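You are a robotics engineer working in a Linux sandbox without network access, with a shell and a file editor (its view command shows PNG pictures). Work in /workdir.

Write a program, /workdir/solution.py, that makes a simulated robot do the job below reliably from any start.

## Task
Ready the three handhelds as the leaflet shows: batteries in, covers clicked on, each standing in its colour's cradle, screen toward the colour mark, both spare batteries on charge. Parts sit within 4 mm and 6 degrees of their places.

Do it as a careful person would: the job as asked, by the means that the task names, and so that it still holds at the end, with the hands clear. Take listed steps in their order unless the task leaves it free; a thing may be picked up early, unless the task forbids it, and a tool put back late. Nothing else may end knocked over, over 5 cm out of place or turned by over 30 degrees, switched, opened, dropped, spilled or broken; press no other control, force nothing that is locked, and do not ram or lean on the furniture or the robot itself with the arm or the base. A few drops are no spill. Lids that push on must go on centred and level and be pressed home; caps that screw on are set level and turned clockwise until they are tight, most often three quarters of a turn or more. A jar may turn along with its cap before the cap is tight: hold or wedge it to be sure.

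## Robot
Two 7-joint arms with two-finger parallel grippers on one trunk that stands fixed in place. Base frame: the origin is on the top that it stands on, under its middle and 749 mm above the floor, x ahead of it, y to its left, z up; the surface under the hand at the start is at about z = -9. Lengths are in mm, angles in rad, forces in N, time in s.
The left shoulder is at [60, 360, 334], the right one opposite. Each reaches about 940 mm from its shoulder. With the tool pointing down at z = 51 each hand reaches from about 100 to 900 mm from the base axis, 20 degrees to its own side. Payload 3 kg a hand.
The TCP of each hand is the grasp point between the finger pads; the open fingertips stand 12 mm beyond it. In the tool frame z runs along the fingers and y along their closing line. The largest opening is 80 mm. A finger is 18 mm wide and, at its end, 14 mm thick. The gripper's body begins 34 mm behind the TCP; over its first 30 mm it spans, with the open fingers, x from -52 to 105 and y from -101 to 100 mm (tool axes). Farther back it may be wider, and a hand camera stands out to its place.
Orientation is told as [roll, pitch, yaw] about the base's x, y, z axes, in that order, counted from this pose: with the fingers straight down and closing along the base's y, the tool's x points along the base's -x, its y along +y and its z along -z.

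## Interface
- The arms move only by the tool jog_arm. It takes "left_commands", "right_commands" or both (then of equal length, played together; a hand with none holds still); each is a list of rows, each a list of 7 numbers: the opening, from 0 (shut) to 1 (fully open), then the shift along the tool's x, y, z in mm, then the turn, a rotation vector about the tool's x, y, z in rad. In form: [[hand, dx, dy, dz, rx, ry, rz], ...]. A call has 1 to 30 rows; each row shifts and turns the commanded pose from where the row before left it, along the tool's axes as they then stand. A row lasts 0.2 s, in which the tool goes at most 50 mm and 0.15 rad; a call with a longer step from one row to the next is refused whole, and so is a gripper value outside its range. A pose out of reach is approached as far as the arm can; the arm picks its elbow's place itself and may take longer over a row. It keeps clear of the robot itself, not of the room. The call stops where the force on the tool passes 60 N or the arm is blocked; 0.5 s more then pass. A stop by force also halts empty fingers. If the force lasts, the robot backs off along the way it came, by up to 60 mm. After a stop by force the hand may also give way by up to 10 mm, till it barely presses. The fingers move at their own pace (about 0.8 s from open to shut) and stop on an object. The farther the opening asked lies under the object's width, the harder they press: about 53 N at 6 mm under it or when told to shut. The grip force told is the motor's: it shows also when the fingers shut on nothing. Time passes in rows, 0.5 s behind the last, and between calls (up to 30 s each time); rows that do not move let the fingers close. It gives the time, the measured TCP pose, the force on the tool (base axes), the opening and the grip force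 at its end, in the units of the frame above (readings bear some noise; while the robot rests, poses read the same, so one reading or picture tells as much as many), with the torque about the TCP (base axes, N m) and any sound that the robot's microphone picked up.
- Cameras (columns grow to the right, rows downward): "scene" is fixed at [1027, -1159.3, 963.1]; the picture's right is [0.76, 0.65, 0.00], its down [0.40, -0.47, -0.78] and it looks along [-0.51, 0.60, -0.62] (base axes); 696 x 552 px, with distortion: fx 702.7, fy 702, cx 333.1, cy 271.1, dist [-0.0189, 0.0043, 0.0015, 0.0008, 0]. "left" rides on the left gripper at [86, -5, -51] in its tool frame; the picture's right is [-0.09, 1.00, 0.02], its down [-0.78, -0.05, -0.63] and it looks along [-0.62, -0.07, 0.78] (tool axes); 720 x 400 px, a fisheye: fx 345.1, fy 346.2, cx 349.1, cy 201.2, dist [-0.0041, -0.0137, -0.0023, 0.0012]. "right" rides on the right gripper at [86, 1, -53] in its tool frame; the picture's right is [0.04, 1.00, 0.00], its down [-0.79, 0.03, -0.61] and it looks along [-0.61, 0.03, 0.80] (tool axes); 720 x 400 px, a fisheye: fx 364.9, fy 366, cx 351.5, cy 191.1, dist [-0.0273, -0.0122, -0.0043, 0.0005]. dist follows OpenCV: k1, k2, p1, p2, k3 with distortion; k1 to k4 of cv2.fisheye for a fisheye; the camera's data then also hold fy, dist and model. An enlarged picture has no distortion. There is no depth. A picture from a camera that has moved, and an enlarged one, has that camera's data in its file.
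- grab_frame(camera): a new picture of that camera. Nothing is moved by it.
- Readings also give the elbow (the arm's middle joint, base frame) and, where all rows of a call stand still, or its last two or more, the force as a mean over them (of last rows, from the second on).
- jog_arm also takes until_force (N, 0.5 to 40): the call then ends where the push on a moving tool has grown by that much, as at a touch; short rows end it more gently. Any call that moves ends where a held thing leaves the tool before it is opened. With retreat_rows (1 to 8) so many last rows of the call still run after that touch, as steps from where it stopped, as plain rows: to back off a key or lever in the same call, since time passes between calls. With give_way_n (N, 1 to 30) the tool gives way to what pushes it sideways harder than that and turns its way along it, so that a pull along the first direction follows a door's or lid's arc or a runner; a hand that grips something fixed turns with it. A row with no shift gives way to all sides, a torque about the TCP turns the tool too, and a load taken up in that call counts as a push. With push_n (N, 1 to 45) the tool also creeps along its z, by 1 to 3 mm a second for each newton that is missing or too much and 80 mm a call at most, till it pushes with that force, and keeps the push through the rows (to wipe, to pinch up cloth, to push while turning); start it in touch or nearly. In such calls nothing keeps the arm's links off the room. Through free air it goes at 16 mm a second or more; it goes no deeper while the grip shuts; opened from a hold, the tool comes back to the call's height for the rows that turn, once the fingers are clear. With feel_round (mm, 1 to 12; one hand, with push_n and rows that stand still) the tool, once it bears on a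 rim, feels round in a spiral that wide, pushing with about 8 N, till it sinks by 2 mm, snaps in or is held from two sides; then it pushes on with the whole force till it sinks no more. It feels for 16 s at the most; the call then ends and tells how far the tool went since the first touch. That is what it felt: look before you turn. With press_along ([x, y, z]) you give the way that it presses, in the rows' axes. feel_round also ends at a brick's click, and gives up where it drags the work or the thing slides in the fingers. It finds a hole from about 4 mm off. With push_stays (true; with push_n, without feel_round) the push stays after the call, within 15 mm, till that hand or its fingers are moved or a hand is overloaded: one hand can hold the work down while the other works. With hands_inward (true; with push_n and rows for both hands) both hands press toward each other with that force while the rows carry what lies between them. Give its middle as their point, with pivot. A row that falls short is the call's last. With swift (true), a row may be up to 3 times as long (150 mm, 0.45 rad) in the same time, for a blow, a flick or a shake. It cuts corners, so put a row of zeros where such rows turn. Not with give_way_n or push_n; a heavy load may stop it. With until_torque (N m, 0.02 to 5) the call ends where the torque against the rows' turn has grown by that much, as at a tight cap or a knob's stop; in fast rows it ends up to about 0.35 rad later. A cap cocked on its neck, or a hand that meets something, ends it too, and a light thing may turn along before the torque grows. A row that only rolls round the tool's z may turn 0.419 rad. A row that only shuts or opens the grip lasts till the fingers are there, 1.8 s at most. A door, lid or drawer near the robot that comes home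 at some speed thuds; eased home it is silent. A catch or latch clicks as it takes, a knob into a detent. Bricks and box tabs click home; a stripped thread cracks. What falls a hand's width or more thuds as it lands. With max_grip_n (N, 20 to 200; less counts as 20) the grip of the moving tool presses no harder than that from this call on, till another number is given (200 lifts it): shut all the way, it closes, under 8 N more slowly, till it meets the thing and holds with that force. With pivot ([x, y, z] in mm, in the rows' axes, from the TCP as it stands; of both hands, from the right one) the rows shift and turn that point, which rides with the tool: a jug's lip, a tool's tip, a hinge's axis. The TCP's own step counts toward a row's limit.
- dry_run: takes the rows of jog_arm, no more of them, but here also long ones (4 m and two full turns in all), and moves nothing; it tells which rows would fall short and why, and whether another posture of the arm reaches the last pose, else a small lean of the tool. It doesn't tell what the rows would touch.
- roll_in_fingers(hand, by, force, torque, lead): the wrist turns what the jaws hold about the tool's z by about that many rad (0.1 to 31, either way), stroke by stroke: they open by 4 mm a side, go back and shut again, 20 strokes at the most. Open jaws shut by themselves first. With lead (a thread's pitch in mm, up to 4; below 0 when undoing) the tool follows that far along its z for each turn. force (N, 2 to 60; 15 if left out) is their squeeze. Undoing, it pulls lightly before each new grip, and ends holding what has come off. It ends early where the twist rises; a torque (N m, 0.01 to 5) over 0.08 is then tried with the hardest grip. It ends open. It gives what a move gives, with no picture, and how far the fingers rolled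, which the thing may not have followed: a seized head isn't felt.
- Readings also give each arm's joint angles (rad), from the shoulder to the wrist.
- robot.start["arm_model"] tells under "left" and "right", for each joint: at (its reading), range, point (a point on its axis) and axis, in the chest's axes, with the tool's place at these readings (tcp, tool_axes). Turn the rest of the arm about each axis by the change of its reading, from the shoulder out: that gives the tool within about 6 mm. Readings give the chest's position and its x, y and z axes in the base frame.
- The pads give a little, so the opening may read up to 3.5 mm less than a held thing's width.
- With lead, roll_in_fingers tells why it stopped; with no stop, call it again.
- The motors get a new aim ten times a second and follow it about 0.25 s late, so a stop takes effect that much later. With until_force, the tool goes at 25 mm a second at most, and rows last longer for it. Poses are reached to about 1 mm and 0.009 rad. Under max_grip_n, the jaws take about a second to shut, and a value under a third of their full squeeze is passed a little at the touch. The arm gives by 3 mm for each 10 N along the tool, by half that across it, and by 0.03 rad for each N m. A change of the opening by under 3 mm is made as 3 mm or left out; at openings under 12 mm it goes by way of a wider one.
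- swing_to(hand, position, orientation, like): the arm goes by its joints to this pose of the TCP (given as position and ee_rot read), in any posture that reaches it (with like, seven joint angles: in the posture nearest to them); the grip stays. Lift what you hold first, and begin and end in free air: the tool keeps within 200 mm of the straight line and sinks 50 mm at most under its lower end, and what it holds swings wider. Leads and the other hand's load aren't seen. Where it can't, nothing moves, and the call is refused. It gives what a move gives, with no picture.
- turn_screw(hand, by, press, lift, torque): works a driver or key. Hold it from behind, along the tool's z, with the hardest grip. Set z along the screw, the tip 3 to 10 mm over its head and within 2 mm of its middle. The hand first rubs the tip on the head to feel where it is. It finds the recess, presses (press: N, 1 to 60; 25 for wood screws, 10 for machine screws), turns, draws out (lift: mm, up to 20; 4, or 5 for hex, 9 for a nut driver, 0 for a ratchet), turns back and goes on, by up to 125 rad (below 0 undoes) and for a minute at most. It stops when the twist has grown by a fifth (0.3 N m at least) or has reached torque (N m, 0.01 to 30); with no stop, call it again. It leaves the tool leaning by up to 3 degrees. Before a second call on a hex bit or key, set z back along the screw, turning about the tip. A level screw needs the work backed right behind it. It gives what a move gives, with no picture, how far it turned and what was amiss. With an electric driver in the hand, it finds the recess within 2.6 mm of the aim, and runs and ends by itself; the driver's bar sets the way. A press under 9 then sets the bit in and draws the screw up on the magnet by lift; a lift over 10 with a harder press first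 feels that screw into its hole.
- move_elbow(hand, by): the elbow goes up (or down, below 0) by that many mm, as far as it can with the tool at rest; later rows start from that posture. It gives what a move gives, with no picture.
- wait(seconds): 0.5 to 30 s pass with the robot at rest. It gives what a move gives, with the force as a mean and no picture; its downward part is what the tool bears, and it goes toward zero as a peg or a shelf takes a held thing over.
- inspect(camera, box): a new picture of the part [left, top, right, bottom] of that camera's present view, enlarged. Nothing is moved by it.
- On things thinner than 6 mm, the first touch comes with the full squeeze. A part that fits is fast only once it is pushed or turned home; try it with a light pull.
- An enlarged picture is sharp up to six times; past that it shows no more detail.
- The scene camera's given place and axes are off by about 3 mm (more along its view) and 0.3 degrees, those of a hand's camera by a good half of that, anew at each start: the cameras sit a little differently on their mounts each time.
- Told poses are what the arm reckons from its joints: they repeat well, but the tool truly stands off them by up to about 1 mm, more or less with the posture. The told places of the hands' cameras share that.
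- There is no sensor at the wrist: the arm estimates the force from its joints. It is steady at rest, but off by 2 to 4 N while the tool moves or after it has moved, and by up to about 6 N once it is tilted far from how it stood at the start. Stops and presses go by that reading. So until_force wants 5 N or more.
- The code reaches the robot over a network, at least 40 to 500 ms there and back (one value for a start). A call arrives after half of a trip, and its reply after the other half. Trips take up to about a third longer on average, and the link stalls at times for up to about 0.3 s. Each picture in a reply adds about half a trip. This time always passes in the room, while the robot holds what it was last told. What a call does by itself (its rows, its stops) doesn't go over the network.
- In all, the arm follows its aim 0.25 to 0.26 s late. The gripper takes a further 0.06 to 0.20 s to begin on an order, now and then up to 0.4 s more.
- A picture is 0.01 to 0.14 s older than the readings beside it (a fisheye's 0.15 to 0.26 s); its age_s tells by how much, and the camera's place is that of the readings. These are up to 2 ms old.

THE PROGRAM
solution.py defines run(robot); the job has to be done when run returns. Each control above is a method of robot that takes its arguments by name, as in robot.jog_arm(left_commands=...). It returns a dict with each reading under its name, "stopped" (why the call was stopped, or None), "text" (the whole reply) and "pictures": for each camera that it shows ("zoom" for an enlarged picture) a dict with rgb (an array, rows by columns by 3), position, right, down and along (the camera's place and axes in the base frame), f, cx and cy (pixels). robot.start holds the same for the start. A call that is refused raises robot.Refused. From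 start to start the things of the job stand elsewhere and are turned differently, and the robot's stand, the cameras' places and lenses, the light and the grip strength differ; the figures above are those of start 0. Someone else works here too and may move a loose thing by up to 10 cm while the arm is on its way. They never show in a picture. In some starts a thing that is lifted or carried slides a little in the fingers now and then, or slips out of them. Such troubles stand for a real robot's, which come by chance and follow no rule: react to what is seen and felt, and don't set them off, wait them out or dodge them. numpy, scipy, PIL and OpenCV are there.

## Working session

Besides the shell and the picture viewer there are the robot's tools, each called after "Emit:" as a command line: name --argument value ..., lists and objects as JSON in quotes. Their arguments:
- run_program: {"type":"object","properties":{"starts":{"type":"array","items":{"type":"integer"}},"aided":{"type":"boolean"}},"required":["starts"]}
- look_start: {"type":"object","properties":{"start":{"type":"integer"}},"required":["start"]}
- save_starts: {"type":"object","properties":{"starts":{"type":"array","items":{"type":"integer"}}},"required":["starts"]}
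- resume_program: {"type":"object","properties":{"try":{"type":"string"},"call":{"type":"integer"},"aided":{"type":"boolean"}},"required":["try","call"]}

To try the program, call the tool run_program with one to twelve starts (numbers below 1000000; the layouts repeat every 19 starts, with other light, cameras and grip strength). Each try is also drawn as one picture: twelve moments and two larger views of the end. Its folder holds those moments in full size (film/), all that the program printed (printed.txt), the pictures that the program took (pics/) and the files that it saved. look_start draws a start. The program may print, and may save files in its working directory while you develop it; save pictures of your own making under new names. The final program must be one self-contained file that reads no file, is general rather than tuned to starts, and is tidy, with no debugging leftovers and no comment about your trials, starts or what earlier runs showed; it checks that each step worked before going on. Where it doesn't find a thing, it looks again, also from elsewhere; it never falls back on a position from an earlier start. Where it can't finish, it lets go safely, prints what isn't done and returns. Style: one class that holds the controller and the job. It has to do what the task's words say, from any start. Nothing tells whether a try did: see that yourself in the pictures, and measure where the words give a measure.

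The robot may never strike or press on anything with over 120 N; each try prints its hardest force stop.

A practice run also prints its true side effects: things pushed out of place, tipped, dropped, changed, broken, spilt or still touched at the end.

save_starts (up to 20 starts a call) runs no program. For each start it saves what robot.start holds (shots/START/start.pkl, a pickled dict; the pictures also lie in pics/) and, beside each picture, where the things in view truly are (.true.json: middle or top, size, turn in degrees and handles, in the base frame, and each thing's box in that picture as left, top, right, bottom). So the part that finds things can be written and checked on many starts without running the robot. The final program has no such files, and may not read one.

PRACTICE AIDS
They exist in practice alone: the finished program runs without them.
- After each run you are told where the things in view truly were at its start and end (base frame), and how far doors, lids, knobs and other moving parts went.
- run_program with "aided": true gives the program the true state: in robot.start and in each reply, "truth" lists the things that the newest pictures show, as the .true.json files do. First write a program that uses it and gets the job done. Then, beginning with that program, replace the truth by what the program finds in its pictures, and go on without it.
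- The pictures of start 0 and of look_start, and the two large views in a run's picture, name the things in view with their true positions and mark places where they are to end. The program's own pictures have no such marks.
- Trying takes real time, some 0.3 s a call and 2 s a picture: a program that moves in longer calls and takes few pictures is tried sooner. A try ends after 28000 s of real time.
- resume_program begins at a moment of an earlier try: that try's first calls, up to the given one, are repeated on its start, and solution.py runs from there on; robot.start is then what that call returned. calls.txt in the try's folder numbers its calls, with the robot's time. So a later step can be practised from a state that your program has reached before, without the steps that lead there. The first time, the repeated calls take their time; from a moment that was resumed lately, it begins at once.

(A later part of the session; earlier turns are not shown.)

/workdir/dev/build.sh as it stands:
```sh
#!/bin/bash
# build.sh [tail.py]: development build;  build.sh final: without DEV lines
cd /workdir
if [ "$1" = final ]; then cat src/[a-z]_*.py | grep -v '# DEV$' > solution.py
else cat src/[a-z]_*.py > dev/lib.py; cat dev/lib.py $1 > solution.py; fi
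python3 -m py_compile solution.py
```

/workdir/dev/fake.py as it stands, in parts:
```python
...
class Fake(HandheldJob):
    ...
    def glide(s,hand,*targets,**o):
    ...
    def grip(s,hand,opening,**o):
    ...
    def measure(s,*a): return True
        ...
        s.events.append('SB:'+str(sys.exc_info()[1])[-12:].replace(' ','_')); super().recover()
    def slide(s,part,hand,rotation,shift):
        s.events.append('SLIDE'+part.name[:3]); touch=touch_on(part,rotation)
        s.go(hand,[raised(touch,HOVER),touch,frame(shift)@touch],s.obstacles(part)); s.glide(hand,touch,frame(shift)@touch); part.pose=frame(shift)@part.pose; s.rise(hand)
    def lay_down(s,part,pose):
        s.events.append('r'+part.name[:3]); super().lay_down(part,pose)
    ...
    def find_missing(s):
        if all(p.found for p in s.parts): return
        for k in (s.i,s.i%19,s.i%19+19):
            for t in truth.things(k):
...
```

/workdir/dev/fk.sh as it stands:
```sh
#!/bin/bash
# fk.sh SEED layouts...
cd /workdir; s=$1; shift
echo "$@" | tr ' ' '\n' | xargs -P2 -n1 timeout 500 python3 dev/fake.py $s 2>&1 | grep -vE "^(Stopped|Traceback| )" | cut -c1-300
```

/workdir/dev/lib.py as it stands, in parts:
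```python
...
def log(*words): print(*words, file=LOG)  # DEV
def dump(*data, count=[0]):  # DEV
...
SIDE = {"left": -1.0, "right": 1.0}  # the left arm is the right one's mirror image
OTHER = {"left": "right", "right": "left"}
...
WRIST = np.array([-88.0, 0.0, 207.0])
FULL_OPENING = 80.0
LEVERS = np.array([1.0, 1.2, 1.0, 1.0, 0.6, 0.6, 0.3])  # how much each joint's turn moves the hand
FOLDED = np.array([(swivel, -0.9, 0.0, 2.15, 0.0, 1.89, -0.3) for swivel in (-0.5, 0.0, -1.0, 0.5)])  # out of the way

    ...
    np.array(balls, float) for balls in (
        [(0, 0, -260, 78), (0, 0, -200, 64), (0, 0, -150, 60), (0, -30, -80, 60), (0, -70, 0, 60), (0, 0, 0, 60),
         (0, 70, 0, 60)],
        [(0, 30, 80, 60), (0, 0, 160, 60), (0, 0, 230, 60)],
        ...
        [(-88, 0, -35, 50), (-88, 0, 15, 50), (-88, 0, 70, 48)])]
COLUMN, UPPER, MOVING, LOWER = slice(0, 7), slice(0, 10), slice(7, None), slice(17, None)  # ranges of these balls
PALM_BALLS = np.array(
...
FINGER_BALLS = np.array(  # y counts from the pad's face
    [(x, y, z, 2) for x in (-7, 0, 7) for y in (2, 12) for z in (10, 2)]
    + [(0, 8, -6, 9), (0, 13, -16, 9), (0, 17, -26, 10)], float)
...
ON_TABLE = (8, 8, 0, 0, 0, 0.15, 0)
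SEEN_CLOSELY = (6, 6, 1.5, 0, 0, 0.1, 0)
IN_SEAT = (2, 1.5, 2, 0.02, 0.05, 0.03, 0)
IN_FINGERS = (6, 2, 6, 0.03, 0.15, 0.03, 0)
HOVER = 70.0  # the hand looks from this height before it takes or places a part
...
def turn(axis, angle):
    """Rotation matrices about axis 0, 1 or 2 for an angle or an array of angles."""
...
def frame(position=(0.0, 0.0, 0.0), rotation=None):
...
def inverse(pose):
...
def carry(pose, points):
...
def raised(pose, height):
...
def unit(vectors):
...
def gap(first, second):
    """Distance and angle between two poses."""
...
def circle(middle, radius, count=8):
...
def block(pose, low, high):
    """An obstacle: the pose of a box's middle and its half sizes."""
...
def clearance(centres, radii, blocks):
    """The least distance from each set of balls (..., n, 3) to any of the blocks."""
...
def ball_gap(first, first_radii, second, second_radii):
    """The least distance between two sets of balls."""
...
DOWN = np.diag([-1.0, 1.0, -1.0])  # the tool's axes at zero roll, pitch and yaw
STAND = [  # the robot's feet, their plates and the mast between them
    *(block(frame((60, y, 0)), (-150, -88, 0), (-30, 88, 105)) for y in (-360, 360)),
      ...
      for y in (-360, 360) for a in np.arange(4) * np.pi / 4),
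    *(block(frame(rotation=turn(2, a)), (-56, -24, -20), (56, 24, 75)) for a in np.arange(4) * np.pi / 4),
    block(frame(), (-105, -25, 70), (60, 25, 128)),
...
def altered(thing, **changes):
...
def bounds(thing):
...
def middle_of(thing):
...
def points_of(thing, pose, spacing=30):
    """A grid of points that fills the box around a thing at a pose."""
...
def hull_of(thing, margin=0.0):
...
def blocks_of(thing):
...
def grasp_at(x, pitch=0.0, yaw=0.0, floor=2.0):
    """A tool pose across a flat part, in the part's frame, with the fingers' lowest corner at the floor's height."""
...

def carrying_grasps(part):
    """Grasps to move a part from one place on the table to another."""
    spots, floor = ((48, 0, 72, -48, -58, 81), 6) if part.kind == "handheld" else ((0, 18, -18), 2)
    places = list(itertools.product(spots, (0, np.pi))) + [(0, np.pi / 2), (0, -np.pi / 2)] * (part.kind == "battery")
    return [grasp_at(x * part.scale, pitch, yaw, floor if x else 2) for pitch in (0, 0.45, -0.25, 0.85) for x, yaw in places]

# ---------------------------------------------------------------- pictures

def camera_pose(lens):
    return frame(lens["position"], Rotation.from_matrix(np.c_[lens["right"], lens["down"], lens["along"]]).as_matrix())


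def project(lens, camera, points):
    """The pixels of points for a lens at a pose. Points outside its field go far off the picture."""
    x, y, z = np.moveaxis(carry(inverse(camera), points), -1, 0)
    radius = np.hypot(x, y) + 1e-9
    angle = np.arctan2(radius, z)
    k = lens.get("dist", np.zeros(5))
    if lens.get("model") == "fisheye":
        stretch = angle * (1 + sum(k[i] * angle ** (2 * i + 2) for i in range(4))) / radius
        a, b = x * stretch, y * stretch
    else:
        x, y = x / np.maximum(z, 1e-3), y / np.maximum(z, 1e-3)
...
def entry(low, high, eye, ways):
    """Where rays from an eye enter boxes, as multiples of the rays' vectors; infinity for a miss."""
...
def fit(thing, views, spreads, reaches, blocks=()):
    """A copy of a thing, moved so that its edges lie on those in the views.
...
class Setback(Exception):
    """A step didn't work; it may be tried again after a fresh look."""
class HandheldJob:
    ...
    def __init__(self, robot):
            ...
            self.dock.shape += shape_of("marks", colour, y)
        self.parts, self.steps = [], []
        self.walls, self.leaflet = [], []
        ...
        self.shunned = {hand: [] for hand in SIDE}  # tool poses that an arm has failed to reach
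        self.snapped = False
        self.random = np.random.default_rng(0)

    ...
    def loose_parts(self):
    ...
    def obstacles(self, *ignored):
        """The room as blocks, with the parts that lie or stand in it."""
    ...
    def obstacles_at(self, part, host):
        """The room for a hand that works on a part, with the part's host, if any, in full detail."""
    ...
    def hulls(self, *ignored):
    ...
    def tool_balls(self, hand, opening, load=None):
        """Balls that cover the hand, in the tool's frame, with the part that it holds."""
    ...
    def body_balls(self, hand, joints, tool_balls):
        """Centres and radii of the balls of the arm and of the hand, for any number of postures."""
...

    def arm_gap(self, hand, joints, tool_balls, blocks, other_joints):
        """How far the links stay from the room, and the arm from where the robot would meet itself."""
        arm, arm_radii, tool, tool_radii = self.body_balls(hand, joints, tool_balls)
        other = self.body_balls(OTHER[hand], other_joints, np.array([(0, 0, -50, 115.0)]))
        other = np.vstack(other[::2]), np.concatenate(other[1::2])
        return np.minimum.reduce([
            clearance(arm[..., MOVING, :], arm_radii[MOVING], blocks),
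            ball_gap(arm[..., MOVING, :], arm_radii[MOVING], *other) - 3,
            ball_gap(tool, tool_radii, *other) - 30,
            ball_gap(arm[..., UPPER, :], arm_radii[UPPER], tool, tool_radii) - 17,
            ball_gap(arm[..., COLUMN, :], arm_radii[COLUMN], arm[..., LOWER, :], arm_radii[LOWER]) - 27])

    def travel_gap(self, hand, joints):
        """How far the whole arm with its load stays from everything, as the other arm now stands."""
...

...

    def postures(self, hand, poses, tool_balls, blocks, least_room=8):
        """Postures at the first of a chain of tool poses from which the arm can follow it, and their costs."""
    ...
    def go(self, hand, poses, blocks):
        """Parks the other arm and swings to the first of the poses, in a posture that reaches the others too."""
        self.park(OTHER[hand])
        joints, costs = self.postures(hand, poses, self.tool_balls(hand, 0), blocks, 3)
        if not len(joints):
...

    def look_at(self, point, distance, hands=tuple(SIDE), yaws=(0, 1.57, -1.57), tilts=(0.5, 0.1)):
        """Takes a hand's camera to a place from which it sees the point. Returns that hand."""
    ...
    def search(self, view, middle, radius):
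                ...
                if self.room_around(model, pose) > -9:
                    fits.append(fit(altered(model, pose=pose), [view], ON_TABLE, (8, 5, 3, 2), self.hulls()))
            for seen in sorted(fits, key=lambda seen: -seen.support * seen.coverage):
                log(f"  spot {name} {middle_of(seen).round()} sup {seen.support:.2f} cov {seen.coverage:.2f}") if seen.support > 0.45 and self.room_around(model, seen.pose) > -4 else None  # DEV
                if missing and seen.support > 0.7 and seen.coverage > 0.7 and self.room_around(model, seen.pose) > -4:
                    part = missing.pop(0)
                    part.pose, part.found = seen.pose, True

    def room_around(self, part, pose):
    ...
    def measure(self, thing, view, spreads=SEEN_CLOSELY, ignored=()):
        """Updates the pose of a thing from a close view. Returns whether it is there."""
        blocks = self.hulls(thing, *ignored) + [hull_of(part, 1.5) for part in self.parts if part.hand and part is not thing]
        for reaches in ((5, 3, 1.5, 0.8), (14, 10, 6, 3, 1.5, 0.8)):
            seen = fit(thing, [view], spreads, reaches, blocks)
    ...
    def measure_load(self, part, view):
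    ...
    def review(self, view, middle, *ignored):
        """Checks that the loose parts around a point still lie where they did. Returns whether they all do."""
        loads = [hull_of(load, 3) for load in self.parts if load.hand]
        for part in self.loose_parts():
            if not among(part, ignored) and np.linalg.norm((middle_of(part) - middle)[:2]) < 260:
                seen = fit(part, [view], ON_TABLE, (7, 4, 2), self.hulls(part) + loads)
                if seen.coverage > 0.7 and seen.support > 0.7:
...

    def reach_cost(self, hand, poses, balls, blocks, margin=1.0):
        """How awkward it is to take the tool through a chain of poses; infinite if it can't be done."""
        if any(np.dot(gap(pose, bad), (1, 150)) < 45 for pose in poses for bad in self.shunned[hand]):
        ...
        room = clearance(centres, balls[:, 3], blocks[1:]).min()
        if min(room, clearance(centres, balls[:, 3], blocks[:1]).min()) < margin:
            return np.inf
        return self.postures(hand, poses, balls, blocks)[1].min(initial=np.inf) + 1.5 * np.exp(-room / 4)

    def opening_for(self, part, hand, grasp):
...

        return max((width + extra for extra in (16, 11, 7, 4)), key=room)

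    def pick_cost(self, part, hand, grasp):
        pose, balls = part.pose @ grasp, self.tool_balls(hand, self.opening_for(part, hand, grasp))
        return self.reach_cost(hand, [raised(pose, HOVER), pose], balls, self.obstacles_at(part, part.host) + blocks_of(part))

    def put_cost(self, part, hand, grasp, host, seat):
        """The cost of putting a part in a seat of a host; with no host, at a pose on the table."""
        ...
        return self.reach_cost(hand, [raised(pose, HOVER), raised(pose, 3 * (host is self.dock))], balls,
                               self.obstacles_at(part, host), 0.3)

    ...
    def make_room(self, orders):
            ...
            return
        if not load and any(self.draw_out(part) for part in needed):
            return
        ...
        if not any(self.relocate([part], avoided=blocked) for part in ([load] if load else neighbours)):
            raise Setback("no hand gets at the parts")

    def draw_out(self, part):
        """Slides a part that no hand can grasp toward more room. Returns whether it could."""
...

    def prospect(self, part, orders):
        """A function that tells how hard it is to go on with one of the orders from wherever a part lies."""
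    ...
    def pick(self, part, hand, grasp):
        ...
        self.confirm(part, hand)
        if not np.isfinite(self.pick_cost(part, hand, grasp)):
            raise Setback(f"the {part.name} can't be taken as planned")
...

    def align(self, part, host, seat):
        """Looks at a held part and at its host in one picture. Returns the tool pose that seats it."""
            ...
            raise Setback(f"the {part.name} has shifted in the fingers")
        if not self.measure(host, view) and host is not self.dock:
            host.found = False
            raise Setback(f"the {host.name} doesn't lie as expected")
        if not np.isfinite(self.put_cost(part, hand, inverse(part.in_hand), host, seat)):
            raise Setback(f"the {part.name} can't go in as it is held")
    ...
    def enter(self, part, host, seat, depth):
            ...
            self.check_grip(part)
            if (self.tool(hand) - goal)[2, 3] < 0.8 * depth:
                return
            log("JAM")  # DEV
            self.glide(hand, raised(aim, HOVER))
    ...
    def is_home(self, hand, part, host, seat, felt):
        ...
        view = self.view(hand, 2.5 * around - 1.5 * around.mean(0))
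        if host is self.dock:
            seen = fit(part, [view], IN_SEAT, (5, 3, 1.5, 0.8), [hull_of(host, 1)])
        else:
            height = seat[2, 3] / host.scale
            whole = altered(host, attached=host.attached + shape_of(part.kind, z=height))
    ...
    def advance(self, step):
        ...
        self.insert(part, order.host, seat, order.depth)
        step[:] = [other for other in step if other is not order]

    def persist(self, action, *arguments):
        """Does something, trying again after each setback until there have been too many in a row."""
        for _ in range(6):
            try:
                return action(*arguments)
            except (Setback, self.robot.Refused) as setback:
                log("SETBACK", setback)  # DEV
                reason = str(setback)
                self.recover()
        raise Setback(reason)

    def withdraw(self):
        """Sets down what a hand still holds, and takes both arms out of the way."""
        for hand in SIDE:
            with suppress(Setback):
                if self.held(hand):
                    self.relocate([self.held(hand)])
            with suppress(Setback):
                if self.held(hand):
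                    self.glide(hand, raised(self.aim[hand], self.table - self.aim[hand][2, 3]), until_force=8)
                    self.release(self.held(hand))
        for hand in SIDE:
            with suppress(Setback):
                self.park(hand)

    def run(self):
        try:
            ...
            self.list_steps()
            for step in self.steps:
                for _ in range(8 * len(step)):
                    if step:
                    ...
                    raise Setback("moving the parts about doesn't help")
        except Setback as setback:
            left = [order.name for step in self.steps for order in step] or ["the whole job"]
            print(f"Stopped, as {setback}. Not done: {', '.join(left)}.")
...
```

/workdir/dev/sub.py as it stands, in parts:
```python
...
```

```bash
cd /workdir
cat > /tmp/e.py <<'E'
exec(open('dev/sub.py').read())
sub('b_robot_const','''        [(0, 0, -260, 78), (0, 0, -200, 64), (0, 0, -150, 60), (0, -30, -80, 60), (0, -70, 0, 60), (0, 0, 0, 60),
         (0, 70, 0, 60)],''','''        [(0, 0, -314, 59), (0, 0, -242, 70), (0, 0, -193, 68), (0, 0, -150, 60), (0, -30, -80, 60), (0, -72, 0, 56),
         (0, 0, 0, 60), (0, 72, 0, 56)],''',
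'slice(0, 7), slice(0, 10), slice(7, None), slice(17, None)','slice(0, 8), slice(0, 11), slice(8, None), slice(18, None)',
'FULL_OPENING = 80.0\n','FULL_OPENING = 80.0\nSELF_GAP = 21.0  # about this near to itself the robot stops\n')
cut('d_geom','STAND = [','    *(block(frame(rotation=turn(2, a)), (-56','''PLATES = [block(frame((60, y, 0)), (-168, -100, -20), (97, 100, 0)) for y in (-360, 360)]
STAND = [  # the robot's feet, their plates and the mast between them
    *PLATES,
    *(block(frame((60, y, 0)), (-150, -88, -40), (-30, 88, 105)) for y in (-360, 360)),
    *(block(frame((60, y, 0), turn(2, a)), (-78, -32, -40), (78, 32, 70))
      for y in (-360, 360) for a in np.arange(4) * np.pi / 4),
''')
sub('c_shapes','IN_SEAT =','FIXED = (3, 3, 1.5, 0, 0, 0.001, 0)\nLEANING = (2, 2, 3, 0.02, 0.08, 0.03, 0)\nIN_SEAT =')
cut('f_arm','    def arm_gap','    def travel_gap','''    def arm_gap(self, hand, joints, tool_balls, blocks, other_joints):
        """How far the links stay from the room, and the arm from where the robot would meet itself."""
        arm, radii, tool, tool_radii = self.body_balls(hand, joints, tool_balls)
        column, upper, moving, lower = ((arm[..., links, :], radii[links]) for links in (COLUMN, UPPER, MOVING, LOWER))
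        tool = tool, np.minimum(tool_radii + 12, np.maximum(tool_radii, 28))  # as bulky as the robot takes it to be
        other = self.body_balls(OTHER[hand], other_joints, np.array([(0, 0, -50, 115.0)]))
        other = np.vstack(other[::2]), np.concatenate(other[1::2])
        tall = self.leaflet + [hull_of(part) for part in self.parts if part.host is self.dock and part.done]
        pairs = (moving, other), (tool, other), (upper, tool), (column, lower)
        return np.minimum.reduce([clearance(*moving, blocks), clearance(*moving, tall) - 20,
                                  *(ball_gap(*first, *second) - self.self_gap for first, second in pairs)])

''')
sub('f_arm','        self.snapped = False\n','        self.self_gap = SELF_GAP\n        self.snapped = False\n',
'self.parts, self.steps = [], []','self.parts, self.steps, self.docked = [], [], []',
'def postures(self, hand, poses, tool_balls, blocks, least_room=8):','def postures(self, hand, poses, tool_balls, blocks, least_room):',
'self.tool_balls(hand, 0), blocks, 3)','self.tool_balls(hand, 0), blocks, 2)')
sub('h_plan','''    def reach_cost(self, hand, poses, balls, blocks, margin=1.0):
        """How awkward it is to take the tool through a chain of poses; infinite if it can't be done."""''','''    def reach_cost(self, hand, poses, balls, blocks, margin, lenient=False):
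        """How awkward it is to take the tool through a chain of poses; infinite if it can't be done.

        A plan that is already under way is judged leniently, so that a small correction doesn't upset it.
        """''',
''').min()) < margin:''',''').min()) < margin - lenient:''',
'self.postures(hand, poses, balls, blocks)[1].min(initial=np.inf) + 1.5 * np.exp(-room / 4)','costs.min(initial=np.inf) + 1.5 * np.exp(-room / 4)',
'        return costs.min(initial','        _, costs = self.postures(hand, poses, balls, blocks, 3 if lenient else 8)\n        return costs.min(initial',
'def pick_cost(self, part, hand, grasp):','def pick_cost(self, part, hand, grasp, lenient=False):',
'''        return self.reach_cost(hand, [raised(pose, HOVER), pose], balls, self.obstacles_at(part, part.host) + blocks_of(part))''',
'''        blocks = self.obstacles_at(part, part.host) + blocks_of(part)
        return self.reach_cost(hand, [raised(pose, HOVER), pose], balls, blocks, 1, lenient)''',
'def put_cost(self, part, hand, grasp, host, seat):','def put_cost(self, part, hand, grasp, host, seat, lenient=False):',
'self.obstacles_at(part, host), 0.3)','self.obstacles_at(part, host), 0.3, lenient)',
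'return max((width + extra for extra in (16, 11, 7, 4)), key=room)','return max((min(width + extra, FULL_OPENING) for extra in (16, 11, 7, 4)), key=room)',
'self.draw_out(part)','self.push_out(part)',
'''            raise Setback("no hand gets at the parts")''','''            self.self_gap = max(self.self_gap - 4, SELF_GAP - 8)
            for part in needed:
                part.found = part.host is not None
            raise Setback("no hand gets at the parts")''')
cut('h_plan','    def draw_out','    def prospect','''    def push_out(self, part):
        """Pushes a part that no hand can grasp toward more room. Returns whether it could."""
        fixtures, middle = self.obstacles(*self.loose_parts())[1:], carry(self.dock.pose, (-150, -60, 0))

        def ease(shift):
            place = middle_of(part) + shift
            return (min(clearance(place[None], 0, fixtures), 170) - 0.2 * np.linalg.norm(place - middle)
                    + 2 * min(self.room_around(part, frame(shift) @ part.pose), 45))

        plans = []
        for way, distance in itertools.product(circle(0, 1, 4), (50, 90, 130)):
            shift = distance * part.pose[:3, :3] @ way
            gain = ease(shift) - ease(0)
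            if gain > 15 and all(self.room_around(part, frame(share * shift) @ part.pose) > 16 * share - 8
                                 for share in np.linspace(0.2, 1, 6)):
                for hand, push in itertools.product(SIDE, pushes_along(part, way)):
                    poses = [raised(part.pose @ push, HOVER), part.pose @ push, frame(shift) @ part.pose @ push]
                    cost = self.reach_cost(hand, poses, self.tool_balls(hand, 0), self.obstacles(part), 1.5)
                    plans.append((cost - gain / 40, hand, push, shift))
        cost, *plan = min(plans, key=lambda plan: plan[0], default=[np.inf])
        if np.isfinite(cost):
            self.push(part, *plan)
        return np.isfinite(cost)

''')
cut('e_things','def carrying_grasps',None,'''def carrying_grasps(part):
    """Grasps to move a part from one place on the table to another, the surest first."""
    end = bounds(part)[1][0]
    if part.kind == "handheld":
        spots = [(x * part.scale, 6 if x else 2) for x in (48, 0, 72, -48, -58, 81)]
    else:
        spots = [(x, 2) for x in (0, end - 14, 14 - end, end - 6, 6 - end)]
    places = [(x, yaw, floor) for x, floor in spots for yaw in (0, np.pi)]
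    if 2 * end < FULL_OPENING - 4:
        places += [(0, np.pi / 2, 2), (0, -np.pi / 2, 2)]
    return [grasp_at(x, pitch, yaw, floor) for pitch in (0, 0.22, 0.45, -0.22, -0.42, 0.85) for x, yaw, floor in places]


def pushes_along(part, way):
    """Tool poses, in a flat part's frame, with the shut fingers just behind it."""
    fingers = np.vstack([FINGER_BALLS, FINGER_BALLS * (1, -1, 1, 1)])
    for yaw, pitch in itertools.product(np.arange(4) * np.pi / 2, (0, 0.3, -0.3, 0.7)):
        tool = grasp_at(0, pitch, yaw, 3)
        centres = carry(tool, fingers[:, :3])
        front = (centres @ way + fingers[:, 3])[centres[:, 2] - fingers[:, 3] < bounds(part)[1][2]].max()
        yield frame(way * ((points_of(part, frame()) @ way).min() - front - 4)) @ tool
''')
cut('i_handle','    def slide','    def align','''    def push(self, part, hand, push, shift):
        """Shoves a part over the table with the shut fingers."""
        log(f"push {part.name} {hand} {middle_of(part).round()} by {shift.round()} t={self.reading['clock']}")  # DEV
        self.go(hand, [raised(part.pose @ push, HOVER), part.pose @ push, frame(shift) @ part.pose @ push],
                self.obstacles(part))
        self.grip(hand, FULL_OPENING, rest=2)
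        self.confirm(part, hand)
        self.grip(hand, 0)
        aim = self.lower(hand, part.pose @ push, 0)
        part.pose, part.found = frame(shift) @ part.pose, False
        self.glide(hand, frame(shift) @ aim, until_force=12)
        self.glide(hand, frame(-3 * unit(shift)) @ self.aim[hand])
        self.rise(hand)
        self.grip(hand, FULL_OPENING, rest=2)
        self.search(self.view(hand), middle_of(part), 100)

''')
sub('i_handle','np.isfinite(self.pick_cost(part, hand, grasp))','np.isfinite(self.pick_cost(part, hand, grasp, lenient=True))',
'inverse(part.in_hand), host, seat)):','inverse(part.in_hand), host, seat, lenient=True)):',
'''        if not self.measure(host, view) and host is not self.dock:
''','''        if host is self.dock:
            self.measure(host, view, FIXED)
        elif not self.measure(host, view):
''',
'''            if (self.tool(hand) - goal)[2, 3] < 0.8 * depth:
                return
''','''            if (part.pose - host.pose @ seat)[2, 3] > 0.8 * depth:
                self.measure_load(part, self.view(hand, points_of(part, part.pose)))
            if (part.pose - host.pose @ seat)[2, 3] < 0.8 * depth:
                return
''')
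sub('g_look','''fits.append(fit(altered(model, pose=pose), [view], ON_TABLE, (8, 5, 3, 2), self.hulls()))''','''fits.append(fit(altered(model, pose=pose), [view], ON_TABLE, (8, 5, 3, 2), self.screens(model)))''',
'''                if missing and seen.support > 0.7 and seen.coverage > 0.7 and self.room_around(model, seen.pose) > -4:
''','''                sure = seen.support > 0.7 and seen.support ** 2 * seen.coverage > 0.38
                if missing and sure and self.room_around(model, seen.pose) > -5:
''',
'''        blocks = self.hulls(thing, *ignored) + [hull_of(part, 1.5) for part in self.parts if part.hand and part is not thing]
''','''        blocks = self.screens(thing, *ignored)
''',
'''        loads = [hull_of(load, 3) for load in self.parts if load.hand]
''','','self.hulls(part) + loads','self.screens(part)',
'''    def look_at(self''','''    def screens(self, thing, *ignored):
        """The other things as blocks that may hide a thing. A cover doesn't show against the dark plates either."""
        loads = [hull_of(part, 2) for part in self.parts if part.hand and part is not thing]
        plates = [(pose, half + (2, 2, 14)) for pose, half in PLATES if thing.kind == "cover"]
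        return self.hulls(thing, *ignored) + loads + plates

    def look_at(self''')
sub('j_job','''        step[:] = [other for other in step if other is not order]
''','''        step[:] = [other for other in step if other is not order]
        self.self_gap = SELF_GAP
        if order.host is self.dock:
            self.docked.append((step, order, part, seat))

    def do_steps(self):
        for step in self.steps:
            for _ in range(8 * len(step)):
                if step:
                    self.persist(self.advance, step)
            if step:
                raise Setback("moving the parts about doesn't help")

    def check_dock(self):
        """Looks at the dock once more and reopens the orders whose parts no longer stand true. Returns whether all do."""
        view = self.view(self.look_at(carry(self.dock.pose, (0, -40, 80)), 290, yaws=(0,), tilts=(0.3, 0, 0.6)))
        self.measure(self.dock, view, FIXED)
        for step, order, part, seat in self.docked:
            seen = fit(part, [view], LEANING, (10, 6, 3, 1.5, 0.8), self.hulls(part) + [hull_of(self.dock, 1)])
            distance, angle = gap(seen.pose, self.dock.pose @ seat)
            log(f"final {part.name} {distance:.1f} {1000 * angle:.0f} sup {seen.support:.2f} cov {seen.coverage:.2f} [{dump(part, seen, view, LEANING, [])}]")  # DEV
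            askew = seen.support > 0.7 and part.kind == "handheld" and (distance > 3.5 or angle > 0.045)
            if seen.coverage > 0.2 and (askew or seen.support < 0.3):
                part.pose, part.done, part.found = seen.pose, False, askew
                step.append(order)
        self.docked = [entry for entry in self.docked if entry[2].done]
        return not any(self.steps)
''')
cut('j_job','''            for step in self.steps:
                for _ in range(8''','        except Setback as setback:\n            left','''            self.do_steps()
            for _ in range(2):
                if self.persist(self.check_dock):
                    break
                self.do_steps()
''')
sub('j_job','for _ in range(6):','for _ in range(8):')
sub('g_look','''                    part.pose, part.found = seen.pose, True''','''                    part.pose, part.found, part.host = seen.pose, True, None''')
s=open('dev/fake.py').read()
i=s.index('    def slide'); k=s.index('    def lay_down')
s=s[:i]+'''    def push(s,part,hand,push,shift):
        s.events.append('PUSH'+part.name[:3]); s.width=0; super().push(part,hand,push,shift); part.found=True
    def search(s,*a): pass
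    def check_dock(s):
        s.look_at(carry(s.dock.pose, (0, -40, 80)), 290, yaws=(0,), tilts=(0.3, 0, 0.6)); return True
'''+s[k:]
s=s.replace("        if all(p.found for p in s.parts): return\n","        if s.parts[0].pose is not None:\n            for p in s.parts: p.found=True\n            return\n")
open('dev/fake.py','w').write(s)
E
python3 /tmp/e.py; dev/build.sh; time timeout 575 dev/fk.sh 0 18 1 14 11 13 17 4 6
```

```text
18 51s left 0 maxpick 2.9 rred rcov ryel rblu rbat rbat []
1 80s left 0 maxpick 3.0 rbat rcov PUSHcov ryel rred rblu []
14 45s left 0 maxpick 2.4 rred rcov rblu ryel rbat []
11 44s left 1 maxpick 1.6 ryel rcov rbat SB:at_the_parts SB:at_the_parts SB:at_the_parts SB:at_the_parts SB:at_the_parts SB:at_the_parts SB:at_the_parts SB:at_the_parts []
13 57s left 0 maxpick 2.8 rblu rbat rcov rred rbat []
17 53s left 0 maxpick 3.9 rcov rblu rred rbat SB:at_the_parts rbat []
4 69s left 0 maxpick 2.8 rcov rblu ryel rred rbat []
6 55s left 0 maxpick 2.9 rcov rcov rblu ryel rbat []
real	3m53.163s
user	7m28.484s
sys	0m4.640s
```

```bash
cd /workdir && ls && ls src dev && wc -l src/*
```

```text
__pycache__
dev
pics
runs
shots
solution.py
src
start0
dev:
a.png
b.png
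ba.pkl
ba.py
brief.sh
build.sh
docks.pkl
dv.py
fake.py
fits.py
fk.sh
lib.py
m0.png
m1.png
m2.png
m3.png
maps.py
mont.py
ortho.py
pr.py
probe2.py
probe_self.py
probe_swing.py
st.py
sub.py
t.py
tdet.py
tfing.py
tipt.py
tri.py
truth.py
where.py
why.py
xhelp.py
xlib.py

src:
a_head.py
b_robot_const.py
c_shapes.py
d_geom.py
e_things.py
e_vision.py
f_arm.py
g_look.py
h_plan.py
i_handle.py
j_job.py
   18 src/a_head.py
   32 src/b_robot_const.py
   49 src/c_shapes.py
  140 src/d_geom.py
  105 src/e_things.py
  255 src/e_vision.py
  261 src/f_arm.py
  224 src/g_look.py
  168 src/h_plan.py
  215 src/i_handle.py
  113 src/j_job.py
 1580 total
```

```bash
cd /workdir && cat src/a_head* 
```

```text
"""Readies three handhelds: batteries in, covers on, into their cradles, spares on charge.

Lengths are in mm, angles in rad, forces in N. A pose is a 4 x 4 matrix in the base frame.
"""
import itertools
from contextlib import suppress
from types import SimpleNamespace

import cv2
import numpy as np
from scipy.spatial.transform import Rotation

LOG = open("log.txt", "w", buffering=1); np.set_printoptions(suppress=True, linewidth=200)  # DEV
def log(*words): print(*words, file=LOG)  # DEV
def dump(*data, count=[0]):  # DEV
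    import pickle; count[0] += 1; thing, seen, view, spreads, blocks = data  # DEV
    lens = {**view.lens, "rgb": cv2.imencode(".jpg", view.lens["rgb"], [1, 97])[1]}  # DEV
    pickle.dump((thing, altered(seen, edges=None), altered(view, rgb=None, lens=lens), spreads, blocks), open(f"fit{count[0]:03d}.pkl", "wb")); return count[0]  # DEV
```

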